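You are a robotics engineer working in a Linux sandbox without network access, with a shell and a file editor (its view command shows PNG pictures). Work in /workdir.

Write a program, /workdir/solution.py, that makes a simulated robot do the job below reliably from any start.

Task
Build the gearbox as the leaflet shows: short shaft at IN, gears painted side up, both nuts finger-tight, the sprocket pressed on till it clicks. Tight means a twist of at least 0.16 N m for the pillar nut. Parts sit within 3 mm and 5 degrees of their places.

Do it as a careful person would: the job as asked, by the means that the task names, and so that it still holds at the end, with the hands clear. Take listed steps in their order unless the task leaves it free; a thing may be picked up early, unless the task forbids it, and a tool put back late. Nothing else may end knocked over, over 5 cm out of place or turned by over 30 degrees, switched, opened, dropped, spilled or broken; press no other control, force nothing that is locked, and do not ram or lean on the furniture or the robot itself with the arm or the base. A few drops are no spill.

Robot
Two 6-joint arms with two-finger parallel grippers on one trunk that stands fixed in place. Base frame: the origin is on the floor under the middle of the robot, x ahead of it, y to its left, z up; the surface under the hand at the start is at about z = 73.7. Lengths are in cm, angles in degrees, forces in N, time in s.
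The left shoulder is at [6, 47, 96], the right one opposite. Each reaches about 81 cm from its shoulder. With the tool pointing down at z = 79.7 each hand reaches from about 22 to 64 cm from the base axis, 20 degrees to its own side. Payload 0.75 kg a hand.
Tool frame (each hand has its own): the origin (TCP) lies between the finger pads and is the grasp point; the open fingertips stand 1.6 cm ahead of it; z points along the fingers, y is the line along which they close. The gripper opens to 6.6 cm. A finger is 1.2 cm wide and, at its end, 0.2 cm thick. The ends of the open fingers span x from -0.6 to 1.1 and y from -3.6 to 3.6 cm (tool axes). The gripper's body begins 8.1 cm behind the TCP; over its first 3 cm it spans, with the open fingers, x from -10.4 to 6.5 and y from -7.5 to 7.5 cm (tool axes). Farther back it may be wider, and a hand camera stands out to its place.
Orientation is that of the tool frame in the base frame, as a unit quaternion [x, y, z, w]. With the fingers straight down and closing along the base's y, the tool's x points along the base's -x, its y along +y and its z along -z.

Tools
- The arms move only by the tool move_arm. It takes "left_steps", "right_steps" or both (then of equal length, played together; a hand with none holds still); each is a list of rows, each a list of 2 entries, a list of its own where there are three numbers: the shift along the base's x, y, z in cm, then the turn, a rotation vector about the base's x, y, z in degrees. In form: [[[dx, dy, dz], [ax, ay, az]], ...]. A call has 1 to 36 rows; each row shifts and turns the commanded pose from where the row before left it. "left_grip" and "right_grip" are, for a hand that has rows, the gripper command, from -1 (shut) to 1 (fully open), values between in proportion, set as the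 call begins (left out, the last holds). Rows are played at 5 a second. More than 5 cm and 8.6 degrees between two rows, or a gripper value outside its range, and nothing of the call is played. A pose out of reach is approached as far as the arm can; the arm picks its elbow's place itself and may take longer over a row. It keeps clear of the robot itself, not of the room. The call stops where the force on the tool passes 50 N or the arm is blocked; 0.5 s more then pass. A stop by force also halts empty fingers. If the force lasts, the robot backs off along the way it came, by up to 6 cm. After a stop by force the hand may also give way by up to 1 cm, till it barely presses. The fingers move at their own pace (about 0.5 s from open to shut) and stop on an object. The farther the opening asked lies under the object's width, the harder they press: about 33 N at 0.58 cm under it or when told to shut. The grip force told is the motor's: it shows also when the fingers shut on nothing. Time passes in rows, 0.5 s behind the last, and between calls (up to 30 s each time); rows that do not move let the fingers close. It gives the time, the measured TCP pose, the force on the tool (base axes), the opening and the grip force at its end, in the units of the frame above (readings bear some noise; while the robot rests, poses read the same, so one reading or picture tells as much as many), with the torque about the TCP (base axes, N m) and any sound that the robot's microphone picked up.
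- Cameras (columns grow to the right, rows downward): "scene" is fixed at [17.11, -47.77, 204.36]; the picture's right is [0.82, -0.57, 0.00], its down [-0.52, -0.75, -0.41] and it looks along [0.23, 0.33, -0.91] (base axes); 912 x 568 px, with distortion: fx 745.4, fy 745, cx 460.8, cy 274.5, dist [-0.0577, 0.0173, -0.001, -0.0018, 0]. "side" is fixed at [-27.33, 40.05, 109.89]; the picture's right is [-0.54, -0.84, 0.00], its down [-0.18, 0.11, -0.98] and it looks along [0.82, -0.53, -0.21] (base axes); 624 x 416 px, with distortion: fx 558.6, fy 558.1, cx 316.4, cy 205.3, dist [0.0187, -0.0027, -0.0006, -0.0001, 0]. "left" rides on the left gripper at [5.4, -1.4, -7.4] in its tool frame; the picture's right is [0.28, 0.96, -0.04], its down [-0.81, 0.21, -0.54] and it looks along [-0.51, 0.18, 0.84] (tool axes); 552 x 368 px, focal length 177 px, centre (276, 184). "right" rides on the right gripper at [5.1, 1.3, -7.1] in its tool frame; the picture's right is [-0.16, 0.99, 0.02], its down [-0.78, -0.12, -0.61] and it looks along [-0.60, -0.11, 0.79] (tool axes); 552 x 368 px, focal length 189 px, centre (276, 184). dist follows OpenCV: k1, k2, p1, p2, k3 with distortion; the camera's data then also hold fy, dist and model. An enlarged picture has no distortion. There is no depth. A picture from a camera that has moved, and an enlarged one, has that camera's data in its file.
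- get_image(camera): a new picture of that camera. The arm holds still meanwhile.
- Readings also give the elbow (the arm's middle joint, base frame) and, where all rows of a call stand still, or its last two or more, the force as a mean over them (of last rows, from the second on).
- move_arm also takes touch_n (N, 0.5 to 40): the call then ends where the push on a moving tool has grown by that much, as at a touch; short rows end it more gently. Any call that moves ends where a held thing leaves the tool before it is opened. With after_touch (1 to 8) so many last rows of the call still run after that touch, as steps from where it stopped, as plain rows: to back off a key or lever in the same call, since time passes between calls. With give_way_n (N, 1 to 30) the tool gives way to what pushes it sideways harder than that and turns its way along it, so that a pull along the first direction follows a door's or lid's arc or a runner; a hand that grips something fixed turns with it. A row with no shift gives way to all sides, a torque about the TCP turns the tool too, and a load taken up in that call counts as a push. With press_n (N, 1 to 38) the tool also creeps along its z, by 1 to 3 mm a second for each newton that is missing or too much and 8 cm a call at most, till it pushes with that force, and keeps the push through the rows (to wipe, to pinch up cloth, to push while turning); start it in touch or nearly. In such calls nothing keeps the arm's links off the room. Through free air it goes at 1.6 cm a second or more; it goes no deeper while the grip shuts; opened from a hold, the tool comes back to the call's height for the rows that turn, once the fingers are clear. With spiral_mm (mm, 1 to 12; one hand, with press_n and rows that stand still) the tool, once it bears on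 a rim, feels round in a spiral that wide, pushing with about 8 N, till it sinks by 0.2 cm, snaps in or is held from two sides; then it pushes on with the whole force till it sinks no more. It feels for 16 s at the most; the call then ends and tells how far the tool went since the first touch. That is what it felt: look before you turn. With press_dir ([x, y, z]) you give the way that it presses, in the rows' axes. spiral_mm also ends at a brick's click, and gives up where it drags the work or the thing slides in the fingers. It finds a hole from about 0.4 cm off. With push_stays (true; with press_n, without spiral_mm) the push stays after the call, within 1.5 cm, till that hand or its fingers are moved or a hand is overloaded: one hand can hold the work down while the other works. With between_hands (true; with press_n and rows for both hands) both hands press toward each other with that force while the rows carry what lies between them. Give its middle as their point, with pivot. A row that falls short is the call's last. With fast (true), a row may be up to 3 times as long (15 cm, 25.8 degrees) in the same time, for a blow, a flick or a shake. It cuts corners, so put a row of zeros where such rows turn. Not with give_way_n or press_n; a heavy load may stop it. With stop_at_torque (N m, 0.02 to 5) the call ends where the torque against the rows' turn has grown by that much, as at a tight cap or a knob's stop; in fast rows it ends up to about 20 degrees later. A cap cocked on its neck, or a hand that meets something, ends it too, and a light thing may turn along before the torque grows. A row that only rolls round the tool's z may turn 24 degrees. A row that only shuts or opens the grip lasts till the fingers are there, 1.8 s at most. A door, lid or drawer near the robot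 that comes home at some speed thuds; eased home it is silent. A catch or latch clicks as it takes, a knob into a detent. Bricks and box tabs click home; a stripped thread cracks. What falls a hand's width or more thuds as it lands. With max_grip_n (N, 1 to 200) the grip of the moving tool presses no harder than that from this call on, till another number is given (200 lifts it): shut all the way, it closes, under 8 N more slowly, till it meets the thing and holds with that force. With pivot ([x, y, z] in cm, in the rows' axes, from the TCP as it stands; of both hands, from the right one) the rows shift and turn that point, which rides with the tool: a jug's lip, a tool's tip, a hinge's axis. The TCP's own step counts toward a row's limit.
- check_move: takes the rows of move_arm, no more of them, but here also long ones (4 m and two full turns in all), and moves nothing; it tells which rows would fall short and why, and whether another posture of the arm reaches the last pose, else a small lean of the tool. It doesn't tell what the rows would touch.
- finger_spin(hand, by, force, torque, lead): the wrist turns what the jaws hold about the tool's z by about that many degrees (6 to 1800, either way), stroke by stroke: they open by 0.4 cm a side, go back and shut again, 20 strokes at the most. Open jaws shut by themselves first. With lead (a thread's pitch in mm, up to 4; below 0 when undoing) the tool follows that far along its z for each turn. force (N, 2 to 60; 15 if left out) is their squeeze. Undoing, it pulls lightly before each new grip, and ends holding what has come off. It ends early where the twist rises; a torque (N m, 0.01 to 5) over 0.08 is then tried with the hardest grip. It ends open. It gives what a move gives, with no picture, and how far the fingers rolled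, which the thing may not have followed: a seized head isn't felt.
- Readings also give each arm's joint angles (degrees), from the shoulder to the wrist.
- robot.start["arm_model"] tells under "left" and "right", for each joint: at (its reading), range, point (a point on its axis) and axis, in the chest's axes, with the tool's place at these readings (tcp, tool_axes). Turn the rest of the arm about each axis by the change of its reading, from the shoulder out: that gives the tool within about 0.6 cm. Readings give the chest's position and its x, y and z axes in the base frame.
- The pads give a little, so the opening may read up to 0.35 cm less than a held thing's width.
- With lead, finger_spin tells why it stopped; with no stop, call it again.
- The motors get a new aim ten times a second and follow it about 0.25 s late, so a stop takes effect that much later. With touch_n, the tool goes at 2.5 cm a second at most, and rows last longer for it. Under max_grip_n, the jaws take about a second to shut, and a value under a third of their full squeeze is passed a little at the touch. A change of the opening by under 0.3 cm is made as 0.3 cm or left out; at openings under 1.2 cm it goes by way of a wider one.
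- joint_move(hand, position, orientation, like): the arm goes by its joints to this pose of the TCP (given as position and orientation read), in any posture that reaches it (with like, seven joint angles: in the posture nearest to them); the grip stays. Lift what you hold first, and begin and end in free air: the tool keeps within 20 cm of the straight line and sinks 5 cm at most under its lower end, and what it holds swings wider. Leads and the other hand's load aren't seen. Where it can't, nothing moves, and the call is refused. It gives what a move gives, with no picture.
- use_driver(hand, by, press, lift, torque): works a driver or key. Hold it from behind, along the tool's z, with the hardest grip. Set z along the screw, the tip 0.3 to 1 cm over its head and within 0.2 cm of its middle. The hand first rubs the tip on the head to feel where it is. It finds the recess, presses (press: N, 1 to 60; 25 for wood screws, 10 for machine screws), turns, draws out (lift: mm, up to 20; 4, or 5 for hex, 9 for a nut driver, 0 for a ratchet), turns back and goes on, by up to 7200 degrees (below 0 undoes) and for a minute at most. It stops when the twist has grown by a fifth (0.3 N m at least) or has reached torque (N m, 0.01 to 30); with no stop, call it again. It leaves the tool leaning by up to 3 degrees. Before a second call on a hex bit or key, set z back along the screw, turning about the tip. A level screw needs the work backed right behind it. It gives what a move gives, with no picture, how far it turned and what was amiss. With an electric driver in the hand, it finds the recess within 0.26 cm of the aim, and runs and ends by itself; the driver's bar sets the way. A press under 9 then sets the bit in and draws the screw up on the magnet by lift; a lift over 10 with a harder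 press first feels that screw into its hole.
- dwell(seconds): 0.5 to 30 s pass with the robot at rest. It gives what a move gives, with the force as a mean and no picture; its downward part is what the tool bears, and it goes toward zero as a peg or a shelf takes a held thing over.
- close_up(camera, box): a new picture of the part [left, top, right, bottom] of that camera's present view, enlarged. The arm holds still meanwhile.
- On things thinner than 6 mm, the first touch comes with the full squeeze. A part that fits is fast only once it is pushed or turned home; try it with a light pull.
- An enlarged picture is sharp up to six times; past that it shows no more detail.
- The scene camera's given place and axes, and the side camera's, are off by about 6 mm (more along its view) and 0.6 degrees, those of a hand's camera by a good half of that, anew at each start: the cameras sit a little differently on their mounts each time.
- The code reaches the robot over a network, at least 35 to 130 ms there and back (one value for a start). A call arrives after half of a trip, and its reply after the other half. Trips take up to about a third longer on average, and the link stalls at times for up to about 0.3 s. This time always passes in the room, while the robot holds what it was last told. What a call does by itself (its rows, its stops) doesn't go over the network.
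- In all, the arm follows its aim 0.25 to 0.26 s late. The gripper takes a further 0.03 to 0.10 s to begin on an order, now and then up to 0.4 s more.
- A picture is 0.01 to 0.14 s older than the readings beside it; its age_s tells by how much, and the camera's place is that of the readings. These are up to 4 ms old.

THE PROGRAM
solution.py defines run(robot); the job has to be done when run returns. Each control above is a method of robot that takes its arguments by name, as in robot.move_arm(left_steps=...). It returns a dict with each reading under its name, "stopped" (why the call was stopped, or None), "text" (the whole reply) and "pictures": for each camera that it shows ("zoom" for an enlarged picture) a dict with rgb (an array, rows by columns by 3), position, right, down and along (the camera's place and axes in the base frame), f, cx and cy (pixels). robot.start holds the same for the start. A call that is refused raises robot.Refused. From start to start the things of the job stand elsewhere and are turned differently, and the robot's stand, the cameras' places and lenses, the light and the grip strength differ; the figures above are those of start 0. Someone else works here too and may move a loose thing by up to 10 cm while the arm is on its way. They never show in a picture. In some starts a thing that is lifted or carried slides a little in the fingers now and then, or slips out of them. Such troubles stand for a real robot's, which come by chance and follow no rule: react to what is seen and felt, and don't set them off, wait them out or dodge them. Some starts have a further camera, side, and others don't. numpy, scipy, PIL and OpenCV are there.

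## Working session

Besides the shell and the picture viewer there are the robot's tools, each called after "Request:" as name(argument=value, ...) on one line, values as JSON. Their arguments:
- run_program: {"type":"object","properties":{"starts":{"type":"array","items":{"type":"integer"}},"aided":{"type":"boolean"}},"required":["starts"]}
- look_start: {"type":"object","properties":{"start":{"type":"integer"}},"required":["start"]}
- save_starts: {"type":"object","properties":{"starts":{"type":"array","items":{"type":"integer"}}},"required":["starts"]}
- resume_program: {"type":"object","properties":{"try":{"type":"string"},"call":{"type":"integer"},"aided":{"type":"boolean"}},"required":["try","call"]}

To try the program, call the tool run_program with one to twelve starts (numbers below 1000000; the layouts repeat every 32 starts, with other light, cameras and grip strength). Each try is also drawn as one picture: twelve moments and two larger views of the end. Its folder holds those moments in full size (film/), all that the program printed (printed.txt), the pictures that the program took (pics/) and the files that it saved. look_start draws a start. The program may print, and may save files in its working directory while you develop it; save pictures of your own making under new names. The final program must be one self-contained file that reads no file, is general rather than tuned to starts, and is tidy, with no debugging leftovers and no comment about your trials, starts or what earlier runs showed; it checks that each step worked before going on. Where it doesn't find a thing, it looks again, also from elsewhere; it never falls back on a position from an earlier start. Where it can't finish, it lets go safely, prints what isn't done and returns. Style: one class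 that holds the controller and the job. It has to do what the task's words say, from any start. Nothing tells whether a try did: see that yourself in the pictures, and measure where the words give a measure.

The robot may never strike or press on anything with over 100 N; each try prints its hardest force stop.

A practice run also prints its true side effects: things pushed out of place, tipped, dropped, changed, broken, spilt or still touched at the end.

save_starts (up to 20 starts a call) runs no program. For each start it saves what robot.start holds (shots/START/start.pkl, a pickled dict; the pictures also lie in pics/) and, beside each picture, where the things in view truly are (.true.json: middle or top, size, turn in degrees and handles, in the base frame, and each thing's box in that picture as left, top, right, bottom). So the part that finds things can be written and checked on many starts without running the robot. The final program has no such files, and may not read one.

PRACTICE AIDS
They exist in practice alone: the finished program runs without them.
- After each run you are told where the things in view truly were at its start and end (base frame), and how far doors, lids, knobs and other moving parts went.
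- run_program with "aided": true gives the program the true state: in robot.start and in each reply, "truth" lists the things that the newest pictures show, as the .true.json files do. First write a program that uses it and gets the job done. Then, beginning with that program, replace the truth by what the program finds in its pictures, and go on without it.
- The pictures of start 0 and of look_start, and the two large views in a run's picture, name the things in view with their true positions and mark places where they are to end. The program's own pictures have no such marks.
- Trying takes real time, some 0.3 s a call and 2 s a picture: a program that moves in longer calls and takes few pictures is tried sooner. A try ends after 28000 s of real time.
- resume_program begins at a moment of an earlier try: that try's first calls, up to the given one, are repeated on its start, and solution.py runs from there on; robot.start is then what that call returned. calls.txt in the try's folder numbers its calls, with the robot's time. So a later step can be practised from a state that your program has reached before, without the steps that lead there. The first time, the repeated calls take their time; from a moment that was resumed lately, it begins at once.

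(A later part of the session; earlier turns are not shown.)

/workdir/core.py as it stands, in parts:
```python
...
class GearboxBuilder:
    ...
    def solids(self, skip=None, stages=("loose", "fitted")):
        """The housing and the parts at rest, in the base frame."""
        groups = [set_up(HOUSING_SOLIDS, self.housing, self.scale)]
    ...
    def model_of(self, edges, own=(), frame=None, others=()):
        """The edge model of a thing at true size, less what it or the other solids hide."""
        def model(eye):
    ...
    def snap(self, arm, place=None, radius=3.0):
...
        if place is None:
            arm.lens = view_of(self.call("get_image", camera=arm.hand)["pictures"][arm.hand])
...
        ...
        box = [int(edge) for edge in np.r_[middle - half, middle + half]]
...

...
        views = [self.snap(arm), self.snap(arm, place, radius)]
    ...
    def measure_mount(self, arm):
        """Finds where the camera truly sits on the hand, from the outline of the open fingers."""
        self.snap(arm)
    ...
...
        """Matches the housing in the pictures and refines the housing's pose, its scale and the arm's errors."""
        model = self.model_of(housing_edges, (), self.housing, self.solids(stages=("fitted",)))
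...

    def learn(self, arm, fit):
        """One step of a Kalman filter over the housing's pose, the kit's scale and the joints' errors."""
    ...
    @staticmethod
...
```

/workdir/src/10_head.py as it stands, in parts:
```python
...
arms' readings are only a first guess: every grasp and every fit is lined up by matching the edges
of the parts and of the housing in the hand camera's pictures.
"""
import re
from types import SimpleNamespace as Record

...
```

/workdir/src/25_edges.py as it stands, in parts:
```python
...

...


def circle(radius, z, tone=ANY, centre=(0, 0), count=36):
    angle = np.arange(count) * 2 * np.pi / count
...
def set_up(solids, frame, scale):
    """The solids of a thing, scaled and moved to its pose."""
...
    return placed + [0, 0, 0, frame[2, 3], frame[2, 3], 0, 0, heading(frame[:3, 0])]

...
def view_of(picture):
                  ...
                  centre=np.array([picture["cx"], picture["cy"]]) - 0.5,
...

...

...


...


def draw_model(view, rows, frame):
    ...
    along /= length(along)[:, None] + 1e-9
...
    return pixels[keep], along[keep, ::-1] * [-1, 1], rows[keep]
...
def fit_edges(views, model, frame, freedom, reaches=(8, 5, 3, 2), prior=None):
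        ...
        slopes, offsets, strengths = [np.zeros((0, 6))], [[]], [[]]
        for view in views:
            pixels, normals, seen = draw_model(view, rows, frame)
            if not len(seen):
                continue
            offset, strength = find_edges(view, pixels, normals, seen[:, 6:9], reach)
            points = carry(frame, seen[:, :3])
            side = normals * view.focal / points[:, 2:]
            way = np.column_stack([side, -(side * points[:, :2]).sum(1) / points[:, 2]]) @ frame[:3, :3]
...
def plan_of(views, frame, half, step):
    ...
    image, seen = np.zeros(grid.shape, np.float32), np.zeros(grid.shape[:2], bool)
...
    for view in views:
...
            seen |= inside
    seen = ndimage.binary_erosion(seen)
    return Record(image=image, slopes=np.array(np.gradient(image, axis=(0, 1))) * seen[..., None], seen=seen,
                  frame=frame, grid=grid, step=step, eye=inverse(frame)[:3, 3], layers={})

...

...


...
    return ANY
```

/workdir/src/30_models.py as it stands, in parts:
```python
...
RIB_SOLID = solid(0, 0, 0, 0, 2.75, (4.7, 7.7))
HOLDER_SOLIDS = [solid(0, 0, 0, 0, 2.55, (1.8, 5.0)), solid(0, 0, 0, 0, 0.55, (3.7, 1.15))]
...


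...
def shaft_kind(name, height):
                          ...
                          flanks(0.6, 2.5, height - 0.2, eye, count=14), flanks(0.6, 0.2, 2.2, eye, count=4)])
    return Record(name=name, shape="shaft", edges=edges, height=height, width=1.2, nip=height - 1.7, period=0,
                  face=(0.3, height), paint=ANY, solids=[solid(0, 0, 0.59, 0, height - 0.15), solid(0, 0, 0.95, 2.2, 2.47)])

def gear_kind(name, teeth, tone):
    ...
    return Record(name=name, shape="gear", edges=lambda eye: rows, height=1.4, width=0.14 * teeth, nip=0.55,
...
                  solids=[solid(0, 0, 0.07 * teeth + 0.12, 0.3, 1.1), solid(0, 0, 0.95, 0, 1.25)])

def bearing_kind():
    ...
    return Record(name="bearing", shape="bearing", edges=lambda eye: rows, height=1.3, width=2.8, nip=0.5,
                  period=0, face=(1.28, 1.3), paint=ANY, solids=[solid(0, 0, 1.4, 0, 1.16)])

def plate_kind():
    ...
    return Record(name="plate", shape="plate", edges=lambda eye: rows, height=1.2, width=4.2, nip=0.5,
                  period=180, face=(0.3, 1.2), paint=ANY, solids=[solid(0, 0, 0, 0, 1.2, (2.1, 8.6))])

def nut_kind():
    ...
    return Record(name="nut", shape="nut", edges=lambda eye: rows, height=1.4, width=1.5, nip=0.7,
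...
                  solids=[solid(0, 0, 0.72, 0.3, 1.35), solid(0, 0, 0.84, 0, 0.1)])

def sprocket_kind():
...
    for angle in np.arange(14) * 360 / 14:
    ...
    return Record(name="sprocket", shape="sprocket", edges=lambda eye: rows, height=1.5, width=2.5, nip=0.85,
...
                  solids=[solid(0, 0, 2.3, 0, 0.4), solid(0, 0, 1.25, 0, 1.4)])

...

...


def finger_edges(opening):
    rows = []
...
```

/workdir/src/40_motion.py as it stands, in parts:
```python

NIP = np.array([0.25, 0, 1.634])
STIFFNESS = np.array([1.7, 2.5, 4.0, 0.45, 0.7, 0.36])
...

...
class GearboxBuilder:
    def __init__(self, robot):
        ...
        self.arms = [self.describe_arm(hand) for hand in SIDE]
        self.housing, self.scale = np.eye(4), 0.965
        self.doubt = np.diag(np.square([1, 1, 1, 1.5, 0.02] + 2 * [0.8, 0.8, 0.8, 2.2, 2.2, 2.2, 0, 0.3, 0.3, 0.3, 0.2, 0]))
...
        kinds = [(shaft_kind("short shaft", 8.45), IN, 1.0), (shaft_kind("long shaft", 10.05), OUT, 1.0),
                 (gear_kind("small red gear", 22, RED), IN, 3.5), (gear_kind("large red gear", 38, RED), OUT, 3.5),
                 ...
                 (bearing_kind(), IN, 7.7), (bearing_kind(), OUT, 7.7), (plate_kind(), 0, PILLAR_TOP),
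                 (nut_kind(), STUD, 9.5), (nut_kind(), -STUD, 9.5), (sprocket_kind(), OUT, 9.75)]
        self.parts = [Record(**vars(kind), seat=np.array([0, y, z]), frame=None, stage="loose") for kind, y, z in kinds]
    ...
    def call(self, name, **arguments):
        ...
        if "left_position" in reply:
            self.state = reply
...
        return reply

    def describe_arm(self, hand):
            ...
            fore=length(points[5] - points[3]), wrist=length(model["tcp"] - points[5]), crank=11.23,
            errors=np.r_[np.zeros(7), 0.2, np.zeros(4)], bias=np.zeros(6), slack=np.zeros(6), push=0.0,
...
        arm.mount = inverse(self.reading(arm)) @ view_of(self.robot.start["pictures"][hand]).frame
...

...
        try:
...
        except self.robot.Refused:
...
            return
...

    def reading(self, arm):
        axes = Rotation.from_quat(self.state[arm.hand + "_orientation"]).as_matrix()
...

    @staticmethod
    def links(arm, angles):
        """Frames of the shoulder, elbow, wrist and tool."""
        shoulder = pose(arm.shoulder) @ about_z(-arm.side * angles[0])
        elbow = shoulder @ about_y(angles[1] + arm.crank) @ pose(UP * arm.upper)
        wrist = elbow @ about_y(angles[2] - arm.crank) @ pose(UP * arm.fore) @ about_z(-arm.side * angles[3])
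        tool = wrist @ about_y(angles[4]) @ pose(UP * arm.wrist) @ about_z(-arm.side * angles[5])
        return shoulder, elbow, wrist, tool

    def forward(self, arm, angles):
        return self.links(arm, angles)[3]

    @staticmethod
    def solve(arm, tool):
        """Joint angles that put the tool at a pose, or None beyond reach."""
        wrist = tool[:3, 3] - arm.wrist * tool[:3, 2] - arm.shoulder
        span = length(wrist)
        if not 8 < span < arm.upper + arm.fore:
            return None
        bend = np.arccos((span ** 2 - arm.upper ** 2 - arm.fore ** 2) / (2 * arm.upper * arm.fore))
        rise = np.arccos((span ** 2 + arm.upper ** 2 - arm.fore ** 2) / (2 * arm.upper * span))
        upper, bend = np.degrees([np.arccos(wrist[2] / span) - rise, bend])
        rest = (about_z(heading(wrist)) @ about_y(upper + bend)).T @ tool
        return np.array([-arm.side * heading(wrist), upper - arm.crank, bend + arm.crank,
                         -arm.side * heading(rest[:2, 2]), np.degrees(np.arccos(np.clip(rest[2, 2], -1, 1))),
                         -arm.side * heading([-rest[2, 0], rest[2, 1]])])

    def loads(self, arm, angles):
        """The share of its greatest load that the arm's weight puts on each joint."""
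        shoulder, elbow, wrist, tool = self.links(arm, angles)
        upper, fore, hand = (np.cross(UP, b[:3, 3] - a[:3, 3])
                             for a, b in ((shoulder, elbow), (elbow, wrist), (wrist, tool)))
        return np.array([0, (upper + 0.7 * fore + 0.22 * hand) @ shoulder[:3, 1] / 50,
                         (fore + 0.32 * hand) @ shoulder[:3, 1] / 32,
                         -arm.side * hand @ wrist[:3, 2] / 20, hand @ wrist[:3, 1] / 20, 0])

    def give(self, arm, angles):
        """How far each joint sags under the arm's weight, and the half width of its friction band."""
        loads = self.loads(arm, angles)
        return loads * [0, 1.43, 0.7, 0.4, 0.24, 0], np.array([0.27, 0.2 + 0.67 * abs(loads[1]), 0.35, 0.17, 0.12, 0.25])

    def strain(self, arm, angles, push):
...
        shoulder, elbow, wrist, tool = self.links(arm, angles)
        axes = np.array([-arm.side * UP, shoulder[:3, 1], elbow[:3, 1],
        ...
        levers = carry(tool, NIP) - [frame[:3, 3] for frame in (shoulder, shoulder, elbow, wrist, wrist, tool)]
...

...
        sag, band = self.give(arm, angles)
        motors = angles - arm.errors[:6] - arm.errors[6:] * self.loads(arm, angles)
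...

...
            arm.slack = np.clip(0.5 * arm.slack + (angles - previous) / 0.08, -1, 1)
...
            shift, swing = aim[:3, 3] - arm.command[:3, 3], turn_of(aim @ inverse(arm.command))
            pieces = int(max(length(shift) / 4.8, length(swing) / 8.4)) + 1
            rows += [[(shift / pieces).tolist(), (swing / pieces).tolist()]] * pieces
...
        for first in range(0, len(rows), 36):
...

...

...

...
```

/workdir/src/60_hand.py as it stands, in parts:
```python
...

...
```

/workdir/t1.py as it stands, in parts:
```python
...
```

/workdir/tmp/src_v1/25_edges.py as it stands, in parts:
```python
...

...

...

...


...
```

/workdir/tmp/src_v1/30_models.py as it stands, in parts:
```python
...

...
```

View /workdir/tmp/a.png

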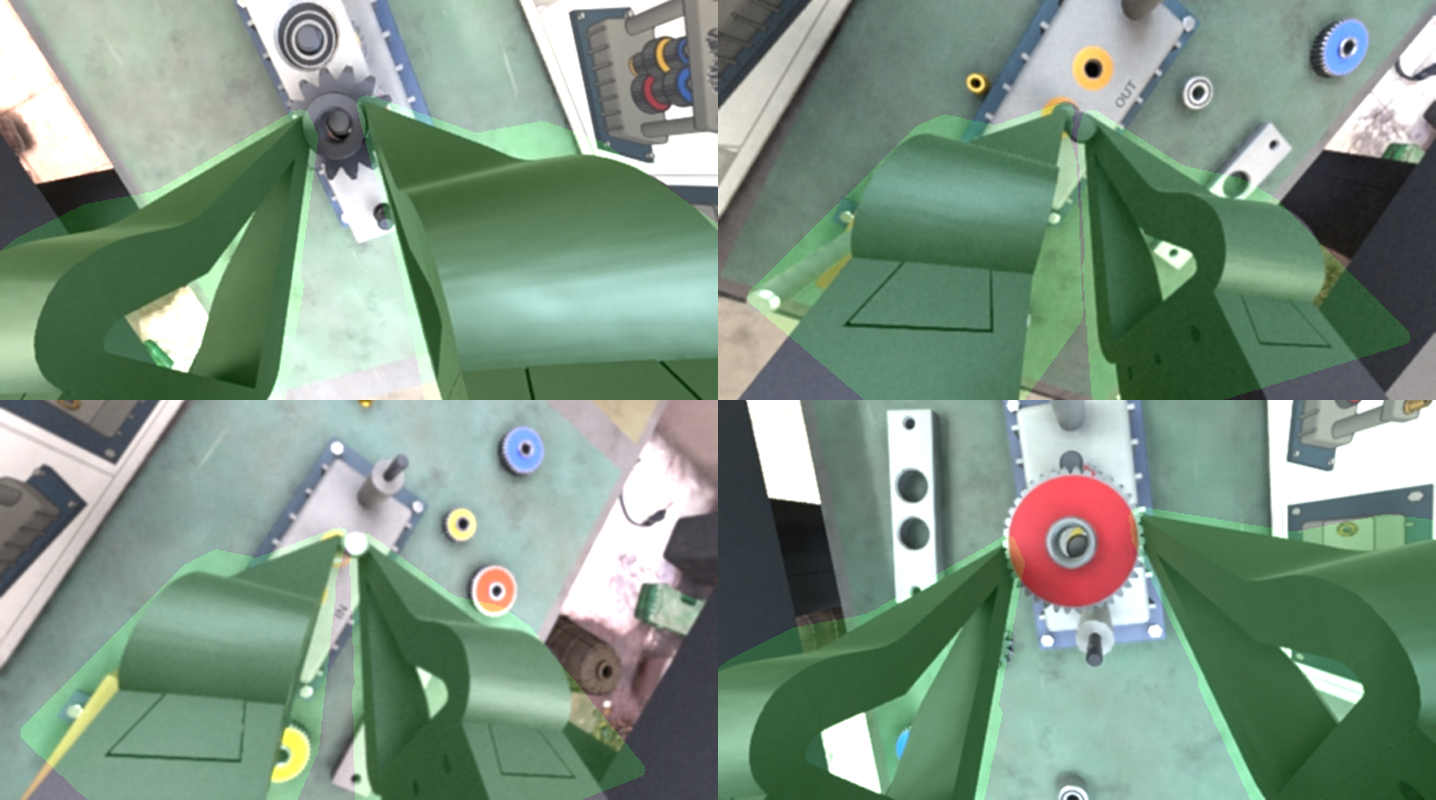

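```bash
cd /workdir && cp -r src tmp/src_v1 && python3 - <<'E'
import re
def sub(f,a,b,n=1):
    s=open(f).read(); assert a in s,(f,a); open(f,'w').write(s.replace(a,b) if n==0 else s.replace(a,b,n))
f='src/25_edges.py'
sub(f,'''def circle(''','''def moved(rows, frame):
    return np.hstack([carry(frame, rows[:, :3]), rows[:, 3:6] @ frame[:3, :3].T, rows[:, 6:]])


def circle(''')
sub(f,'''    moved = np.array(solids) * ([scale] * 7 + [1])
    moved[:, :2] = carry(frame, moved[:, :3] * [1, 1, 0])[:, :2]
    return moved + [''','''    placed = np.array(solids) * ([scale] * 7 + [1])
    placed[:, :2] = carry(frame, placed[:, :3] * [1, 1, 0])[:, :2]
    return placed + [''')
sub(f,'''usable=np.ones(image.shape[:2], np.uint8))''','''masked=np.full(image.shape[:2], np.inf))''')
sub(f,'''def visible(view, pixels, margin=3):
    height, width = view.usable.shape
    inside = (pixels > margin).all(-1) & (pixels < [width - 1 - margin, height - 1 - margin]).all(-1)
    index = np.clip(np.round(pixels), 0, [width - 1, height - 1]).astype(int)
    return inside & (view.usable[index[..., 1], index[..., 0]] > 0)
''','''def masking(view, points, distance=0.0):
    """The view without what lies in the points' outline and beyond a distance."""
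    outline = cv2.convexHull(np.round(project(view, np.reshape(points, (-1, 3)))).astype(np.int32))
    cover = cv2.fillConvexPoly(np.zeros(view.masked.shape, np.uint8), outline, 1)
    cover = cv2.polylines(cover, [outline], True, 1, 7)
    return Record(**{**vars(view), "masked": np.where(cover, np.minimum(view.masked, distance), view.masked)})


def visible(view, points):
    pixels, last = project(view, points), np.array(view.masked.shape[::-1]) - 1
    index = np.clip(np.round(pixels), 0, last).astype(int)
    inside = ((pixels > 3) & (pixels < last - 3)).all(-1) & (points[..., 2] > 1)
    return inside & (length(points) < view.masked[index[..., 1], index[..., 0]])
''')
sub(f,"keep = visible(view, pixels) & (points[:, 2] > 1)","keep = visible(view, points)")
sub(f,'''    for view in views:
        pixels = project(view, carry(frame, grid))
        blur = 0.4 * step * view.focal[0] / max(frame[2, 3], 1)
        inside = visible(view, pixels)
        image[inside] = sample(cv2.GaussianBlur(view.image, (0, 0), blur), pixels)[inside]
        seen |= inside
''','''    points = carry(frame, grid)
    for view in views:
        if visible(view, points[::6, ::6]).any():
            inside = visible(view, points)
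            blur = 0.4 * step * view.focal[0] / np.median(points[inside, 2])
            image[inside] = sample(cv2.GaussianBlur(view.image, (0, 0), blur), project(view, points))[inside]
            seen |= inside
''')
sub(f,"grid=grid, step=step, eye=","frame=frame, grid=grid, step=step, eye=")
open(f,'a').write('''

def matches(plan, model, level, reach, yaws):
    """The best poses, in the camera's frame, of a thing whose foot is `level` under a plan; the best first."""
    stances = [pose(-UP * level) @ about_z(yaw) for yaw in yaws]
    scores = np.array([match_edges(plan, moved(model(carry(inverse(stance), plan.eye)), stance)) for stance in stances])
    best = scores.max(0) * (np.abs(plan.grid) <= reach).all(-1)
    peaks = np.argwhere((best == ndimage.maximum_filter(best, int(1.6 / plan.step))) & (best > 0))
    return [Record(score=best[i, j], frame=plan.frame @ pose(plan.grid[i, j]) @ stances[scores[:, i, j].argmax()])
            for i, j in sorted([*peaks, (0, 0)], key=lambda peak: -best[tuple(peak)])[:4]]


def paint_of(colour):
    hue, saturation, _ = cv2.cvtColor(np.float32([[colour]]), cv2.COLOR_RGB2HSV)[0, 0]
    for paint, middle, spread, least in ((RED, -5, 28, 0.3), (YELLOW, 50, 27, 0.22), (BLUE, 220, 35, 0.36)):
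        if abs(wrap(hue - middle)) < spread and saturation > least:
            return paint
    return ANY
''')

f='src/30_models.py'
sub(f,'''HOLDER_SOLIDS = [solid(0, 0, 0, 0, 2.55, (1.8, 5.0)), solid(0, 0, 0, 0, 0.55, (3.7, 1.15))]
''','''HOLDER_SOLIDS = [solid(0, 0, 0, 0, 2.55, (1.8, 5.0)), solid(0, 0, 0, 0, 0.55, (3.7, 1.15))]
SOCKETS = [pose((0, y, 0.42)) for y in (2.8, -2.8)]
LEAFLET_SOLIDS = [solid(9.5 + step, 0, 0, 0, 3 * step + 2.5, (9.5 - step, 23)) for step in range(9)]
''')
sub(f,'''period=0, tone=tone, solids=[''','''period=0, face=(0.035 * teeth + 0.39, 1.11), paint=tone,
                  solids=[''')
sub(f,'''nip=height - 1.7, period=0,
                  solids''','''nip=height - 1.7, period=0,
                  face=(0.3, height), paint=ANY, solids''')
sub(f,'''period=0, solids=[solid(0, 0, 1.4,''','''period=0, face=(1.28, 1.3), paint=ANY, solids=[solid(0, 0, 1.4,''')
sub(f,'''period=180, solids''','''period=180, face=(0.3, 1.2), paint=ANY, solids''')
sub(f,'''period=0, solids=[solid(0, 0, 0.72,''','''period=0, face=(0.51, 1.4), paint=YELLOW,
                  solids=[solid(0, 0, 0.72,''')
sub(f,'''period=360 / 14, solids''','''period=360 / 14, face=(1.45, 0.5), paint=ANY,
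                  solids''')
sub(f,'''rows = [circle(0.623, 1.4, DARK), circle(1.171, 1.5, LIGHT)]''','''rows = [circle(0.72, 1.5, DARK, count=20), circle(1.171, 1.5, LIGHT, count=28)]''')
sub(f,'''def finger_edges(''','''def finger_root(opening, sign):
    profile = ((1.7, -3.2), (2.15, -3.6), (2.35, -4.4), (2.0, -7.0), (-2.5, -7.0), (-2.3, -3.2))
    return np.array([[x, sign * (opening / 2 + y), z] for x, z in profile for y in (0.65, 2.7)])


def finger_edges(''')

f='src/40_motion.py'
sub(f,"        self.fixtures = []\n","        self.scene, self.fixtures, self.clutter = None, [], np.zeros((0, 8))\n        self.busy, self.clicked = None, False\n")
sub(f,'''            self.state = reply
        return reply
''','''            self.state = reply
        self.clicked |= bool(re.search(r"heard:.*(snap|click)", reply["text"]))
        return reply
''')
sub('src/10_head.py',"from types","import re\nfrom types")
sub(f,"held=None, hold=None)","held=None, hold=None, lens=None, adrift=True)")
s=open(f).read(); a=s.index('    def start_arm'); b=s.index('    def reading')
open(f,'w').write(s[:a]+'''    def anchor(self, arm):
        """Sets the arm's commanded pose anew, which is not known at the start or after a stop."""
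        aim = raised(self.reading(arm), 1.0)
        try:
            reply = self.call("joint_move", hand=arm.hand, position=aim[:3, 3].tolist(),
                              orientation=Rotation.from_matrix(aim[:3, :3]).as_quat().tolist(),
                              like=list(self.state[arm.hand + "_joint angles"]))
        except self.robot.Refused:
            self.note("anchor refused")
            return
        if not reply["stopped"]:
            arm.command, arm.adrift = aim, False

'''+s[b:])
s=open(f).read(); a=s.index('    def play('); b=s.index('    @staticmethod\n    def sweep')
open(f,'w').write(s[:a]+'''    def aim_for(self, arm, angles):
        """The pose to command for some joint angles: past them by as much as sag, friction and effort hold back."""
        sag, band = self.give(arm, angles)
        motors = angles - arm.errors[:6] - arm.errors[6:] * self.loads(arm, angles)
        return self.forward(arm, motors - sag - arm.bias + band * arm.slack + self.strain(arm, angles, arm.push))

    def play(self, arm, path, grip=None, free=True, push=0.0, **options):
        """Moves the joints along a path while the downward push grows or fades; tells whether the twist stopped it."""
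        previous, rows = self.angles(arm), []
        for angles, arm.push in zip(path, np.linspace(arm.push, push, len(path) + 1)[1:]):
            arm.slack = np.clip(0.5 * arm.slack + (angles - previous) / 0.08, -1, 1)
            aim = self.aim_for(arm, angles)
            shift, swing = aim[:3, 3] - arm.command[:3, 3], turn_of(aim @ inverse(arm.command))
            pieces = int(max(length(shift) / 4.8, length(swing) / 8.4)) + 1
            rows += [[(shift / pieces).tolist(), (swing / pieces).tolist()]] * pieces
            previous, arm.command = angles, aim
        for first in range(0, len(rows), 36):
            if self.send(arm, rows[first:first + 36], grip, **options):
                return True
        if free and not push and not arm.adrift:
            miss, band = self.angles(arm) - previous, self.give(arm, previous)[1]
            beyond = miss - band * arm.slack - np.clip(miss - band * arm.slack, -band, band)
            arm.bias = np.clip(arm.bias + 0.5 * np.where(np.abs(arm.slack) > 0.9, miss, beyond), -1.6, 1.6)
        return False

    def send(self, arm, rows, grip, **options):
        if grip is not None:
            options[arm.hand + "_grip"] = float(np.clip(grip / 3.3 - 1, -1, 1))
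        stop = self.call("move_arm", **{arm.hand + "_steps": rows}, **options)["stopped"]
        if stop:
            arm.slack, arm.push, arm.adrift = np.zeros(6), 0.0, True
            arm.command = self.aim_for(arm, self.angles(arm))
            if "torque grew" not in stop:
                raise Setback(stop)
        return bool(stop)

'''+s[b:])
sub(f,"effort=(0, 0)","push=0.0")
sub(f,'''push, twist):
        """How far the joints must be aimed past their places to push down (N) and twist about the upright (N m)."""''','''push):
        """How far the joints must be aimed past their places to push down with so many newtons."""''')
sub(f,"return (twist * axes[:, 2] - push * np.cross(axes, levers)[:, 2] / 100) / STIFFNESS","return -push * np.cross(axes, levers)[:, 2] / 100 / STIFFNESS")
s=open(f).read(); a=s.index('    def set_grip(')
open(f,'w').write(s[:a]+'''    def set_grip(self, arm, width):
        self.send(arm, [[[0, 0, 0], [0, 0, 0]]] * 2, width)

''')
sub(f,"(sprocket_kind(), OUT, 9.6)","(sprocket_kind(), OUT, 9.75)")
sub(f,"PARKED = np.array([88, -25, 115, 0, 90, 0.0])","PARKED = np.array([88, -25, 115, 0, 90, 60.0])\nWAITING = np.array([-8, 12, 90, 30, 50, 110.0])")
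E
cat > src/45_sight.py <<'E'
    # ------------------------------------------------------------------ hand cameras

    def solids(self, skip=None, stages=("loose", "fitted")):
        """The housing and the parts at rest, in the base frame."""
        groups = [set_up(HOUSING_SOLIDS, self.housing, self.scale)]
        groups += [set_up(part.solids, part.frame, self.scale) for part in self.parts
                   if part is not skip and part.stage in stages and part.frame is not None]
        return np.vstack(groups)

    def model_of(self, edges, own=(), frame=None, others=()):
        """The edge model of a thing at true size, less what it or the other solids hide."""
        def model(eye):
            rows = in_sight(edges(eye / self.scale), eye / self.scale, own) * ([self.scale] * 3 + [1] * 6)
            return in_sight(rows, eye, set_up(others, inverse(frame), 1)) if len(others) else rows
        return model

    def camera(self, arm):
        return self.tool(arm) @ arm.mount

    def snap(self, arm, place=None, radius=3.0):
        """A picture of the hand camera, enlarged around a place if one is given."""
        if place is None:
            arm.lens = view_of(self.call("get_image", camera=arm.hand)["pictures"][arm.hand])
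            return arm.lens
        point = carry(inverse(self.camera(arm)), place)
        size = np.array(arm.lens.masked.shape[::-1])
        half = size * np.clip(arm.lens.focal[1] * radius * length(point) / point[2] ** 2 / size[1], 1 / 12, 1 / 2)
        middle = np.clip(project(arm.lens, point), half, size - half)
        box = [int(edge) for edge in np.r_[middle - half, middle + half]]
        return view_of(self.call("close_up", camera=arm.hand, box=box)["pictures"]["zoom"])

    def views_of(self, arm, place, radius):
        """A wide and an enlarged picture, without what the fingers hide."""
        views = [self.snap(arm), self.snap(arm, place, radius)]
        frame, opening = inverse(arm.mount), self.opening(arm)
        for sign in (1, -1):
            for points in ([finger_corners(opening, sign, back) for back in (0, 6)], finger_root(opening, sign)):
                views = [masking(view, carry(frame, points), length(carry(frame, NIP)) - 1.1) for view in views]
        return views

    def measure_mount(self, arm):
        """Finds where the camera truly sits on the hand, from the outline of the open fingers."""
        self.snap(arm)
        view = self.snap(arm, carry(self.tool(arm), UP), 3.6)
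        rows, prior = finger_edges(self.opening(arm)), inverse(arm.mount)
        shifts = [np.zeros(3), *(0.4 * np.eye(3)), *(-0.4 * np.eye(3))]
        fit = max((fit_edges([view], lambda eye: rows, pose(shift) @ prior, [0.3] * 6, (30, 20, 12, 8, 5, 3, 2), prior)
                   for shift in shifts), key=lambda fit: fit.support)
        self.note("mount", arm.hand, fit.support, (fit.frame @ arm.mount)[:3, 3])
        if fit.support > 0.75:
            arm.mount = inverse(fit.frame)
        return fit.support > 0.75

    def sight_housing(self, arm, views, rough=False):
        """Matches the housing in the pictures and refines the housing's pose, its scale and the arm's errors."""
        model = self.model_of(housing_edges, (), self.housing, self.solids(stages=("fitted",)))
        guess = inverse(self.camera(arm)) @ self.housing
        if rough:
            guess = self.search(views[:1], model, guess, 2.7, 3.5, 12.5, 0.2, np.arange(-9, 10, 1.5))[0].frame
        fit = fit_edges(views[:1], model, guess, [1, 1, 1, 4, 4, 4], (8, 6, 4, 3) if rough else (4, 3))
        fit = fit_edges(views, model, fit.frame, [1, 1, 1, 4, 4, 4], (3, 2))
        self.note("housing", arm.hand, "%.2f" % fit.support, fit.count, (inverse(guess) @ fit.frame)[:3, 3], turn_of(inverse(guess) @ fit.frame))
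        return fit.support > 0.6 and fit.count > 70 and self.learn(arm, fit)

E
python3 - <<'E'
s=open('/workdir/tmp/src_v1/45_sight.py').read()
open('/workdir/src/45_sight.py','a').write(s[s.index('    def learn'):s.index('    def search')]+'''    @staticmethod
    def search(views, model, frame, level, reach, size, step, yaws=(0,)):
        """Slides a model over the plane that it stands on."""
        return matches(plan_of(views, frame @ pose(UP * level), reach + size, step), model, level, reach, yaws)

    def colour_of(self, views, part, frame):
        """The colour of a part's upper face, if it stands at a pose in the camera's frame."""
        points = carry(frame, circle(*part.face)[:, :3] * self.scale)
        colours = np.vstack([sample(view.image, project(view, points))[visible(view, points)] for view in views])
        return np.median(colours, 0) if len(colours) else np.zeros(3)

    def judge(self, views, part, found):
        """Marks down the matches of a part that have another colour."""
        for match in found:
            match.score *= 1 if paint_of(self.colour_of(views, part, match.frame)) == part.paint else 0.45
        return sorted(found, key=lambda match: -match.score)

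    def calibrate(self, arm):
        """Looks at the housing from several postures to learn the arm's errors."""
        outward = heading(self.housing[:3, 3] - arm.shoulder)
        mounted, sightings = False, 0
        for toward, lean, x, y, z in ((-35, 30, -6, 6, 16), (-75, 35, -9, 3, 20), (-25, 25, 2, 8, 15),
                                      (-30, 40, -5, -6, 15), (30, 30, -2, 0, 15), (70, 35, -8, 8, 18),
                                      (-50, 30, -4, 10, 17), (-20, 35, -8, 0, 17), (-60, 25, 0, 4, 16)):
            place = carry(self.housing, [x, arm.side * y, 0])
            tool = self.hover(arm, leaning(place, outward + arm.side * toward, lean), z)
            if sightings >= 6 or self.awkwardness(arm, tool) == np.inf:
                continue
            self.reach_for(arm, tool, grip=6.6)
            mounted = mounted or self.measure_mount(arm)
            if mounted:
                sightings += self.sight_housing(arm, self.views_of(arm, carry(self.housing, UP * 3), 10), rough=True)
        if sightings < 3:
            raise Setback(f"the {arm.hand} hand's camera does not find the housing")

    def look(self, arm, place, radius):
        """Takes pictures of a place, and refreshes the held part's pose and the calibration with them."""
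        views = free = self.views_of(arm, place, radius)
        if arm.held:
            self.check_hold(arm, views)
            free = [masking(view, carry(inverse(arm.mount) @ arm.hold, self.outline(arm.held))) for view in views]
        self.sight_housing(arm, free)
        return views

    def spot(self, arm, part, reach):
        """Finds a standing part within some reach of where it is thought to be."""
        level, size = part.height * self.scale, self.size_of(part)
        views = self.look(arm, carry(part.frame, UP * level), size + reach + 0.3)
        model = self.model_of(part.edges, part.solids, part.frame, np.vstack([self.solids(part), *self.fixtures]))
        yaws = np.arange(-6, 7, 2) if part.shape == "plate" else np.arange(0, part.period or 1, 4)
        found = self.search(views, model, inverse(self.camera(arm)) @ part.frame, level, reach, size + 1, 0.05, yaws)
        best = self.judge(views, part, found)[0]
        fit = fit_edges(views[1:], model, best.frame, [1, 1, 0.3, 0.001, 0.001, 5], (5, 4, 3, 2))
        self.note("spot", part.name, "%.2f %.2f" % (best.score, fit.support), fit.count, (self.camera(arm) @ fit.frame)[:3, 3], (self.camera(arm) @ fit.frame - part.frame)[:3, 3])
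        if best.score < 0.4 or fit.support < 0.5:
            raise Setback(f"the {part.name} is not where it was")
        part.frame = self.camera(arm) @ fit.frame

    def check_hold(self, arm, views):
        """Measures how the held part sits; it counts as tilted in the fingers only where that fits clearly better."""
        part, local = arm.held, pose(-NIP) @ arm.hold
        edges = self.model_of(part.edges, part.solids)
        prior = inverse(arm.mount) @ pose(NIP)

        def refit(freedom, start=np.eye(4)):
            return fit_edges(views, lambda eye: moved(edges(carry(inverse(local), eye)), local), prior @ start, freedom,
                             (14, 10, 7, 4, 3, 2), prior)

        fit = firm = refit([0.2, 0.1, 0.2, 0.3, 0.3, 1.5] if part.shape != "plate" else [0.3, 0.1, 0.3, 2, 2, 2])
        starts = [np.eye(4)]
        if firm.support < 0.7:
            starts += [pose(shift) for shift in np.array([[1, 0, 0], [-1, 0, 0], [0, 0, 1], [0, 0, -1]]) * 0.5]
            starts += [about_y(angle) for angle in (-20, -8, 8, 20)]
        loose = max((refit([0.6, 0.15, 0.6, 3, 12, 4], start) for start in starts), key=lambda fit: fit.support)
        if loose.support > firm.support + 0.08:
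            fit = loose
        arm.hold = arm.mount @ fit.frame @ local
        self.note("hold", "%.2f %.2f" % (firm.support, loose.support), fit.count, (inverse(prior) @ fit.frame)[:3, 3], turn_of(inverse(prior) @ fit.frame), turn_of(inverse(prior) @ loose.frame), self.truly(part, self.tool(arm) @ arm.hold))
        if fit.support < 0.4 or self.opening(arm) < part.width * self.scale - 0.55:
            raise Setback(f"the {part.name} has slipped")

    def height_over_seat(self, arm, part):
        """How far over its seat a part stands, as the hand camera sees it; None if it isn't there."""
        seat, entry = self.seat_of(part), self.entry_height(part)
        views = self.look(arm, carry(seat, UP * part.height * self.scale), self.size_of(part) + 1.2)
        fits = []
        for height in np.arange(0, entry + 0.3, 0.5):
            model = self.model_of(part.edges, part.solids, raised(seat, height), self.solids(part))
            frame = inverse(self.camera(arm)) @ raised(seat, height)
            yaws = np.arange(0, part.period if part.shape == "sprocket" else 1, 4)
            level, size = part.height * self.scale, self.size_of(part)
            guess = self.search(views, model, frame, level, 0.3, size + 1, 0.05, yaws)[0].frame
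            fits.append(fit_edges(views[1:], model, guess, [0.1, 0.1, 0.4, 0.3, 0.3, 2], (6, 4, 3, 2)))
            if fits[-1].support > 0.85:
                break
        fit = max(fits, key=lambda fit: fit.support)
        offset = (inverse(seat) @ self.camera(arm) @ fit.frame)[:3, 3]
        self.note("seen", part.name, "%.2f" % fit.support, fit.count, offset, self.truly(part, self.camera(arm) @ fit.frame))
        return offset[2] if fit.support > 0.5 and length(offset[:2]) < 0.35 else None

    def note(self, *things):
        pass

    def truly(self, *things):
        pass

''')
E
cat > src/47_survey.py <<'E'
    # ------------------------------------------------------------------ survey of the table

    def scan(self, frame):
        """Parks the arms and takes enlarged scene pictures of the table around a frame."""
        for arm in sorted(self.arms, key=lambda arm: arm is not self.busy):
            self.travel(arm, PARKED)
        self.busy = None
        whole = view_of(self.robot.start["pictures"]["scene"])
        size = np.array(whole.masked.shape[::-1])
        pixels = project(whole, carry(inverse(whole.frame) @ frame, np.mgrid[-27:24, -48:42, :1].reshape(3, -1).T))
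        corners = [size * index * 2 // 9 for index in np.ndindex(4, 4)]
        boxes = [np.r_[corner, corner + size // 3].tolist() for corner in corners
                 if (np.abs(pixels - corner - size / 6) < size / 7).all(1).any()]
        return [view_of(self.call("close_up", camera="scene", box=box)["pictures"]["zoom"]) for box in boxes]

    def find_housing(self, views):
        model = self.model_of(housing_edges, HOUSING_SOLIDS)
        table = inverse(views[0].frame) @ BENCH
        best = max((self.search(views, model, table @ pose((0, y, 0)), 2.7, 14, 12.5, 0.25, range(-27, 28, 3))[0]
                    for y in (-20, 0, 20)), key=lambda match: match.score)
        best = self.search(views, model, best.frame, 2.7, 2, 12.5, 0.15, range(-3, 4))[0]
        fit = fit_edges(views, model, best.frame, [1, 1, 0.01, 0.001, 0.001, 3], (5, 4, 3))
        self.note("scene housing", "%.2f %.2f" % (best.score, fit.support), (views[0].frame @ fit.frame)[:3, 3])
        self.scene, self.housing = fit.frame, views[0].frame @ fit.frame
        return best.score > 0.3

    def find_holder(self, views, frame):
        """Finds the holder and its shafts, of which the short one is the darker."""
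        model = self.model_of(holder_edges, HOLDER_SOLIDS)
        found = [match for x in (-8, 8) for y in (-22, 22)
                 for match in self.search(views, model, frame @ pose((x, y, 0)), 2.5, 8, 6, 0.12, (-3, 0, 3))[:2]]
        for match in found:
            match.sockets = [match.frame @ pose(socket[:3, 3] * self.scale) for socket in SOCKETS]
            match.sockets.sort(key=lambda socket: self.colour_of(views, self.parts[0], socket).sum())
            match.score += sum(self.search(views, self.model_of(shaft.edges, shaft.solids), socket,
                                           shaft.height * self.scale, 0.3, 8, 0.08)[0].score / 2
                               for shaft, socket in zip(self.parts, match.sockets))
        best = max(found, key=lambda match: match.score)
        self.note("holder", np.sort([match.score for match in found])[-3:], [self.colour_of(views, self.parts[0], socket).sum() for socket in best.sockets])
        if best.score > 0.6:
            self.fixtures.append(set_up(HOLDER_SOLIDS, self.housing @ inverse(frame) @ best.frame, self.scale))
            for shaft, socket in zip(self.parts, best.sockets):
                shaft.frame = self.housing @ inverse(frame) @ socket

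    def find_leaflet(self, views):
        """The leaflet's foot is the long line behind the housing at which the picture turns brightest."""
        feet = []
        for yaw in range(-30, 31, 2):
            plan = plan_of(views, self.scene @ about_z(yaw) @ pose((16, 0, 0)), (10, 42), 0.3)
            white = plan.image.min(-1)
            rise = np.clip(white[3:] - white[:-3], -60, 60) * (plan.seen[3:] & plan.seen[:-3])
            rise = ndimage.uniform_filter1d(rise, 136, axis=1, mode="constant")
            feet.append((rise.max(), plan.frame @ pose(plan.grid[1:-2].reshape(-1, 3)[rise.argmax()])))
        foot = inverse(self.scene) @ max(feet, key=lambda foot: foot[0])[1]
        self.note("leaflet", max(foot[0] for foot in feet), foot[:2, 3], heading(foot[:3, 0]))
        self.fixtures.append(set_up(LEAFLET_SOLIDS, self.housing @ foot, 1))

    def find_clutter(self, views):
        """Marks the places beside the kit where the picture has corners that no known thing accounts for."""
        plan = plan_of(views, self.scene @ pose((-3, -12, 1)), (19, 38), 0.2)
        tensor = ndimage.gaussian_filter(np.einsum("aijc,bijc->ijab", plan.slopes, plan.slopes), (2, 2, 0, 0))
        busy = ndimage.maximum_filter(np.linalg.eigvalsh(tensor)[..., 0] > 40, 3)[::5, ::5]
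        places = carry(self.housing @ inverse(self.scene) @ plan.frame, plan.grid[::5, ::5][busy])
        known = np.vstack([self.solids(), *self.fixtures]) + solid(0, 0, 1.3, -1, 0.8)
        places = in_sight(places, (self.housing @ inverse(self.scene))[:3, 3], known * [1, 1, 1, 0, 1, 1, 1, 1])
        places = places[outside(known, places[:, None])[0].min(1) > 0]
        self.clutter = np.array([solid(x, y, 0.4, z - 1, z + 2) for x, y, z in places]).reshape(-1, 8)

    def find_parts(self, views, frame, wanted):
        """Looks for the wanted parts lying flat on the table; `frame` is the housing's pose in the camera's frame."""
        kinds = {part.name: part for part in wanted if part.shape != "shaft"}
        sightings = []
        for x, y in np.mgrid[-19:14:16, -40:25:16].reshape(2, -1).T:
            fine, coarse = (plan_of(views, frame @ pose((x, y, 1.2)), half, step) for half, step in ((11, 0.08), (17, 0.2)))
            for kind in kinds.values() if fine.seen.any() else ():
                found = matches(coarse if kind.shape == "plate" else fine, self.model_of(kind.edges, kind.solids),
                                1.2, 8, np.arange(0, kind.period or 1, 4))
                sightings += [(match.score, kind.name, self.housing @ inverse(frame) @ match.frame)
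                              for match in self.judge(views, kind, [match for match in found if match.score > 0.4])]
        for part in wanted:
            part.frame = part.frame if part.shape == "shaft" else None
        for score, name, place in sorted(sightings, key=lambda sighting: -sighting[0]):
            part = next((part for part in wanted if part.name == name and part.frame is None), None)
            room = outside(np.vstack([self.solids()[1:], *self.fixtures]), place[:3, 3])[0].min()
            if part and room > 0.6 and score > (0.6 if part.shape in ("gear", "bearing") else 0.46):
                part.frame = place
                self.note("found", name, "%.2f" % score, self.truly(part, place))

    def survey(self, views):
        """Finds all loose parts in the scene pictures, and those that don't show there with the hand cameras."""
        loose = [part for part in self.parts if part.stage == "loose"]
        self.find_parts(views, self.scene, loose)
        self.find_clutter(views)
        for x, y in ((0, 16), (-14, 14), (-14, -10), (-10, -26), (4, -22), (4, -4)):
            missing = [part for part in loose if part.frame is None]
            if not missing:
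                return
            place = carry(self.housing, (x, y, 0))
            arm = min(self.arms, key=lambda arm: length(place - arm.shoulder))
            tools = [self.hover(arm, leaning(place, toward, 35), 17) for toward in range(-90, 91, 10)]
            self.reach_for(arm, min(tools, key=lambda tool: self.awkwardness(arm, tool)), grip=6.6)
            views = self.look(arm, place + 4 * self.tool(arm)[:3, 0] * [1, 1, 0], 12)
            if self.parts[0].frame is None and self.parts[1].frame is None:
                self.find_holder(views, inverse(self.camera(arm)) @ self.housing)
            self.find_parts(views, inverse(self.camera(arm)) @ self.housing, missing)

E
cat > t25.py <<'E'
from t21 import *
ims=[]
for d in sys.argv[1:] or ['007_start0']+['008_start%d'%k for k in(1,5,8,10,14,18)]:
    r,g,views,T=load('/workdir/runs/'+d); t=time.time(); out=[]; g.note=lambda *a:out.append(' '.join(map(str,a[1:])).replace(' gear',''))
    g.truly=lambda p,F:'%.1f'%min([length(F[:2,3]-q['centre'][:2]) for q in T if q['name']==NM.get(p.name,p.name)]+[99])
    g.find_housing(views); g.find_holder(views,g.scene); g.find_leaflet(views); t1=time.time(); g.find_parts(views,g.scene,g.parts); t2=time.time(); g.find_clutter(views)
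    print(d,'%.0f %.0f'%(t1-t,t2-t1),[g.truly(p,p.frame) for p in g.parts[:2] if p.frame is not None],' | '.join(out),len(g.clutter))
    pl=plan_of(views,g.scene@pose([-2,-10,0]),(26,42),.14); im=pl.image.copy(); P=carry(g.housing@pose([-2,-10,0]),pl.grid)
    for S,c in((np.vstack([g.solids(),*g.fixtures]),(0,255,0)),(g.clutter,(255,0,0))):
        if len(S): im[abs(np.min([outside(s[None],P[...,None,:])[0][...,0] for s in S],0))<.09]=c
    ims.append(im[::-1,::-1,::-1].astype(np.uint8))
mont(ims[-6:],3,'tmp/a.png')
E
python3 - <<'E'
f='/workdir/src/60_hand.py'; s=open(f).read(); open(f,'w').write('''    # ------------------------------------------------------------------ handling

'''+s[s.index('    def grasp_for'):])
E
python3 build.py && python3 t25.py
```

```text
Traceback (most recent call last):
  File "/workdir/t25.py", line 6, in <module>
    g.find_housing(views); g.find_holder(views,g.scene); g.find_leaflet(views); t1=time.time(); g.find_parts(views,g.scene,g.parts); t2=time.time(); g.find_clutter(views)
    ~~~~~~~~~~~~~~^^^^^^^
  File "/workdir/core.py", line 850, in find_housing
    table = inverse(views[0].frame) @ BENCH
                                      ^^^^^
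NameError: name 'BENCH' is not defined
```

View /workdir/tmp/a.png

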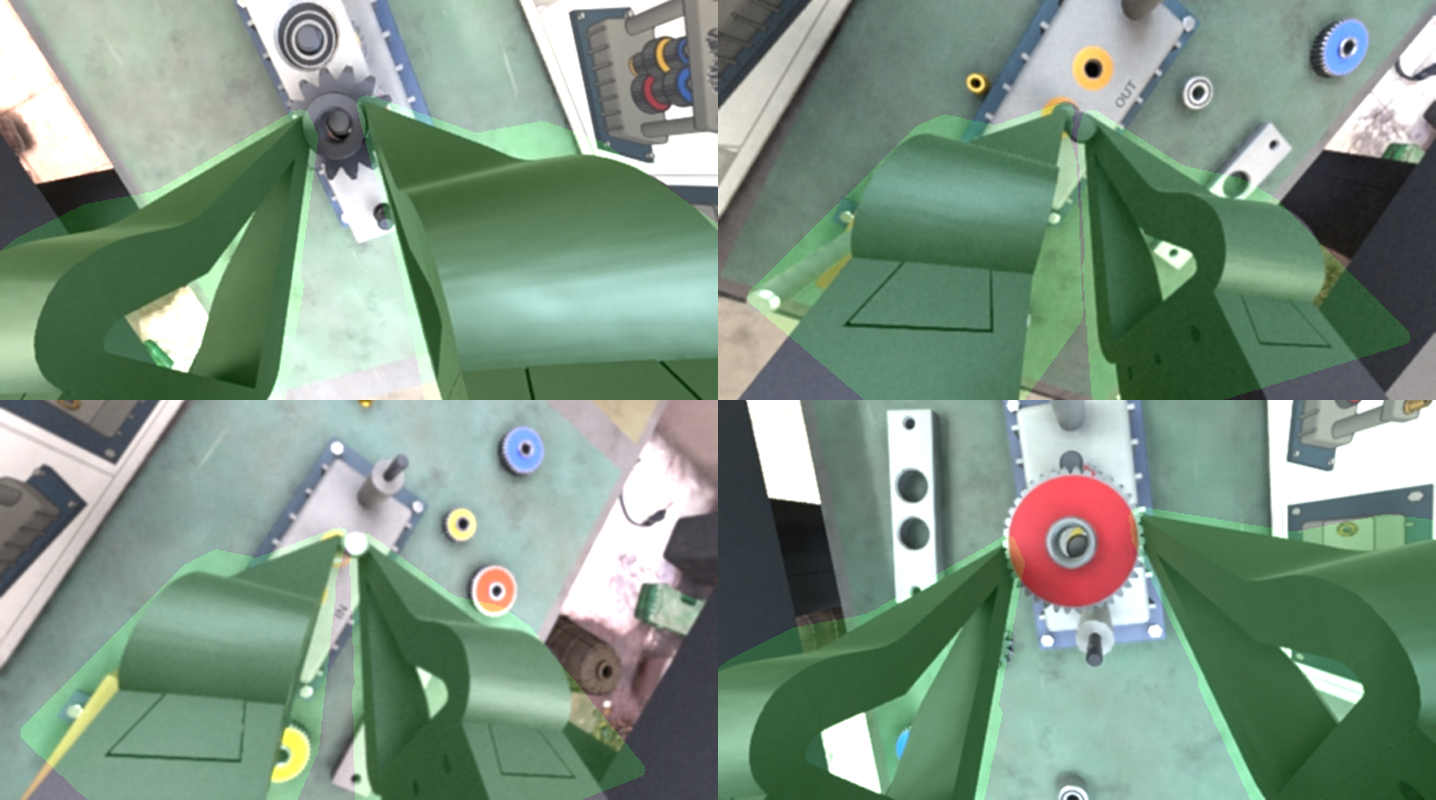

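```bash
cd /workdir && cat > ed.py <<'E'
def sub(f,a,b,n=1):
    import glob; f=glob.glob('/workdir/src/'+f+'*')[0] if f[0].isdigit() else f
    s=open(f).read(); assert a in s,(f,a); open(f,'w').write(s.replace(a,b) if n==0 else s.replace(a,b,n))
def meth(f,name,new):
    "replace a whole method or function"
    import glob,re; f=glob.glob('/workdir/src/'+f+'*')[0]; s=open(f).read()
    m=re.search(r'^( *)(@staticmethod\n *)?def '+name+r'\(',s,re.M); assert m,name
    e=re.compile(r'\n\n+(?= {0,%d}\S)'%len(m.group(1))).search(s,m.end()); end=e.start() if e else len(s.rstrip('\n'))
    open(f,'w').write(s[:m.start()]+new.strip('\n')+s[end:] if new.strip() else s[:m.start()]+s[end:].lstrip('\n'))
E
python3 - <<'E'
from ed import *
sub('40',"NIP = np","BENCH = pose((48, -2, 74))\nNIP = np")
sub('40',"self.housing, self.scale = np.eye(4), 0.965","self.housing, self.scale = BENCH, 0.965")
E
python3 build.py && python3 t25.py
```

```text
007_start0 10 18 ['1.5', '1.3'] 0.68 0.59 [52.58 -0.65 74.  ] | [0.4  0.58 1.21] [np.float32(295.57507), np.float32(353.07843)] | 59.20541 [15.74  7.75] 1.9999999999999993 | nut 0.95 1.4 | small yellow 0.95 1.3 | large red 0.94 1.4 | small blue 0.93 1.4 | bearing 0.93 1.4 | large blue 0.93 1.3 | nut 0.92 1.4 | large yellow 0.92 1.4 | bearing 0.92 1.4 | small red 0.90 1.4 | plate 0.84 1.2 | sprocket 0.71 1.3 165
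008_start1 12 18 ['1.4', '1.6'] 0.48 0.20 [ 48.27 -20.97  74.  ] | [0.27 0.31 1.09] [np.float32(251.37033), np.float32(279.65576)] | 54.148296 [14.33  3.4 ] -2.0000000000000093 | small yellow 0.97 2.0 | bearing 0.96 1.6 | small blue 0.96 1.6 | large yellow 0.95 2.1 | large blue 0.95 1.9 | large red 0.94 1.6 | bearing 0.94 2.1 | nut 0.92 1.6 | small red 0.92 2.2 | nut 0.92 1.7 | plate 0.80 1.8 | sprocket 0.69 1.8 113
008_start5 12 18 ['0.9', '0.8'] 0.59 0.29 [44.57 -1.44 74.  ] | [0.54 0.56 1.22] [np.float32(248.94478), np.float32(290.04028)] | 57.948746 [15.26  4.27] -1.9999999999999933 | small red 0.97 0.8 | large red 0.97 0.8 | large blue 0.97 0.8 | bearing 0.96 0.8 | bearing 0.96 0.8 | small yellow 0.96 0.8 | large yellow 0.95 0.8 | small blue 0.93 0.9 | nut 0.91 0.8 | nut 0.88 0.9 | plate 0.86 0.8 | sprocket 0.77 0.9 83
008_start8 10 19 ['1.3', '1.3'] 0.81 0.62 [50.03 -8.95 74.  ] | [0.53 0.59 1.52] [np.float32(241.89618), np.float32(472.34875)] | 56.10094 [ 8.45 -9.61] -4.000000000000001 | small yellow 0.98 1.1 | large yellow 0.97 1.2 | large red 0.96 1.2 | large blue 0.96 1.1 | bearing 0.95 1.3 | bearing 0.95 1.1 | small red 0.95 1.4 | plate 0.94 1.4 | small blue 0.93 1.3 | nut 0.91 1.2 | nut 0.90 1.4 | sprocket 0.77 1.1 163
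008_start10 8 17 [] 0.56 0.41 [48.86  2.85 74.  ] | [0.46 0.47 0.56] [np.float32(306.8246), np.float32(349.74542)] | 59.87865 [16.12 -9.7 ] 3.999999999999997 | bearing 0.90 1.2 | large red 0.87 0.8 | large yellow 0.86 1.0 | bearing 0.84 2.0 | large blue 0.83 1.0 | small yellow 0.76 1.7 | small blue 0.75 2.2 | small red 0.72 1.5 | plate 0.72 1.2 | nut 0.69 1.0 | nut 0.64 2.2 | sprocket 0.50 0.4 184
008_start14 10 16 ['1.8', '1.8'] 0.69 0.37 [53.69  2.38 74.  ] | [0.41 0.43 1.09] [np.float32(186.98167), np.float32(337.55692)] | 60.0 [16.32  3.97] -4.000000000000008 | bearing 0.97 1.3 | small yellow 0.97 1.6 | large yellow 0.96 1.5 | large red 0.96 1.4 | large blue 0.96 1.2 | bearing 0.96 1.6 | small red 0.95 1.5 | small blue 0.95 1.5 | plate 0.93 1.3 | nut 0.93 1.4 | nut 0.89 1.7 | sprocket 0.72 1.4 177
008_start18 8 14 ['0.9', '1.0'] 0.55 0.31 [51.98 -0.51 74.  ] | [0.39 0.43 1.05] [np.float32(211.05316), np.float32(412.8689)] | 60.0 [ 15.03 -10.73] -1.9999999999999984 | small yellow 0.92 0.5 | small blue 0.92 0.6 | large yellow 0.92 0.4 | small red 0.90 0.9 | nut 0.90 0.6 | bearing 0.89 0.7 | large blue 0.89 0.6 | nut 0.89 0.9 | bearing 0.87 0.4 | large red 0.87 0.9 | plate 0.78 0.8 | sprocket 0.75 0.5 155
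```

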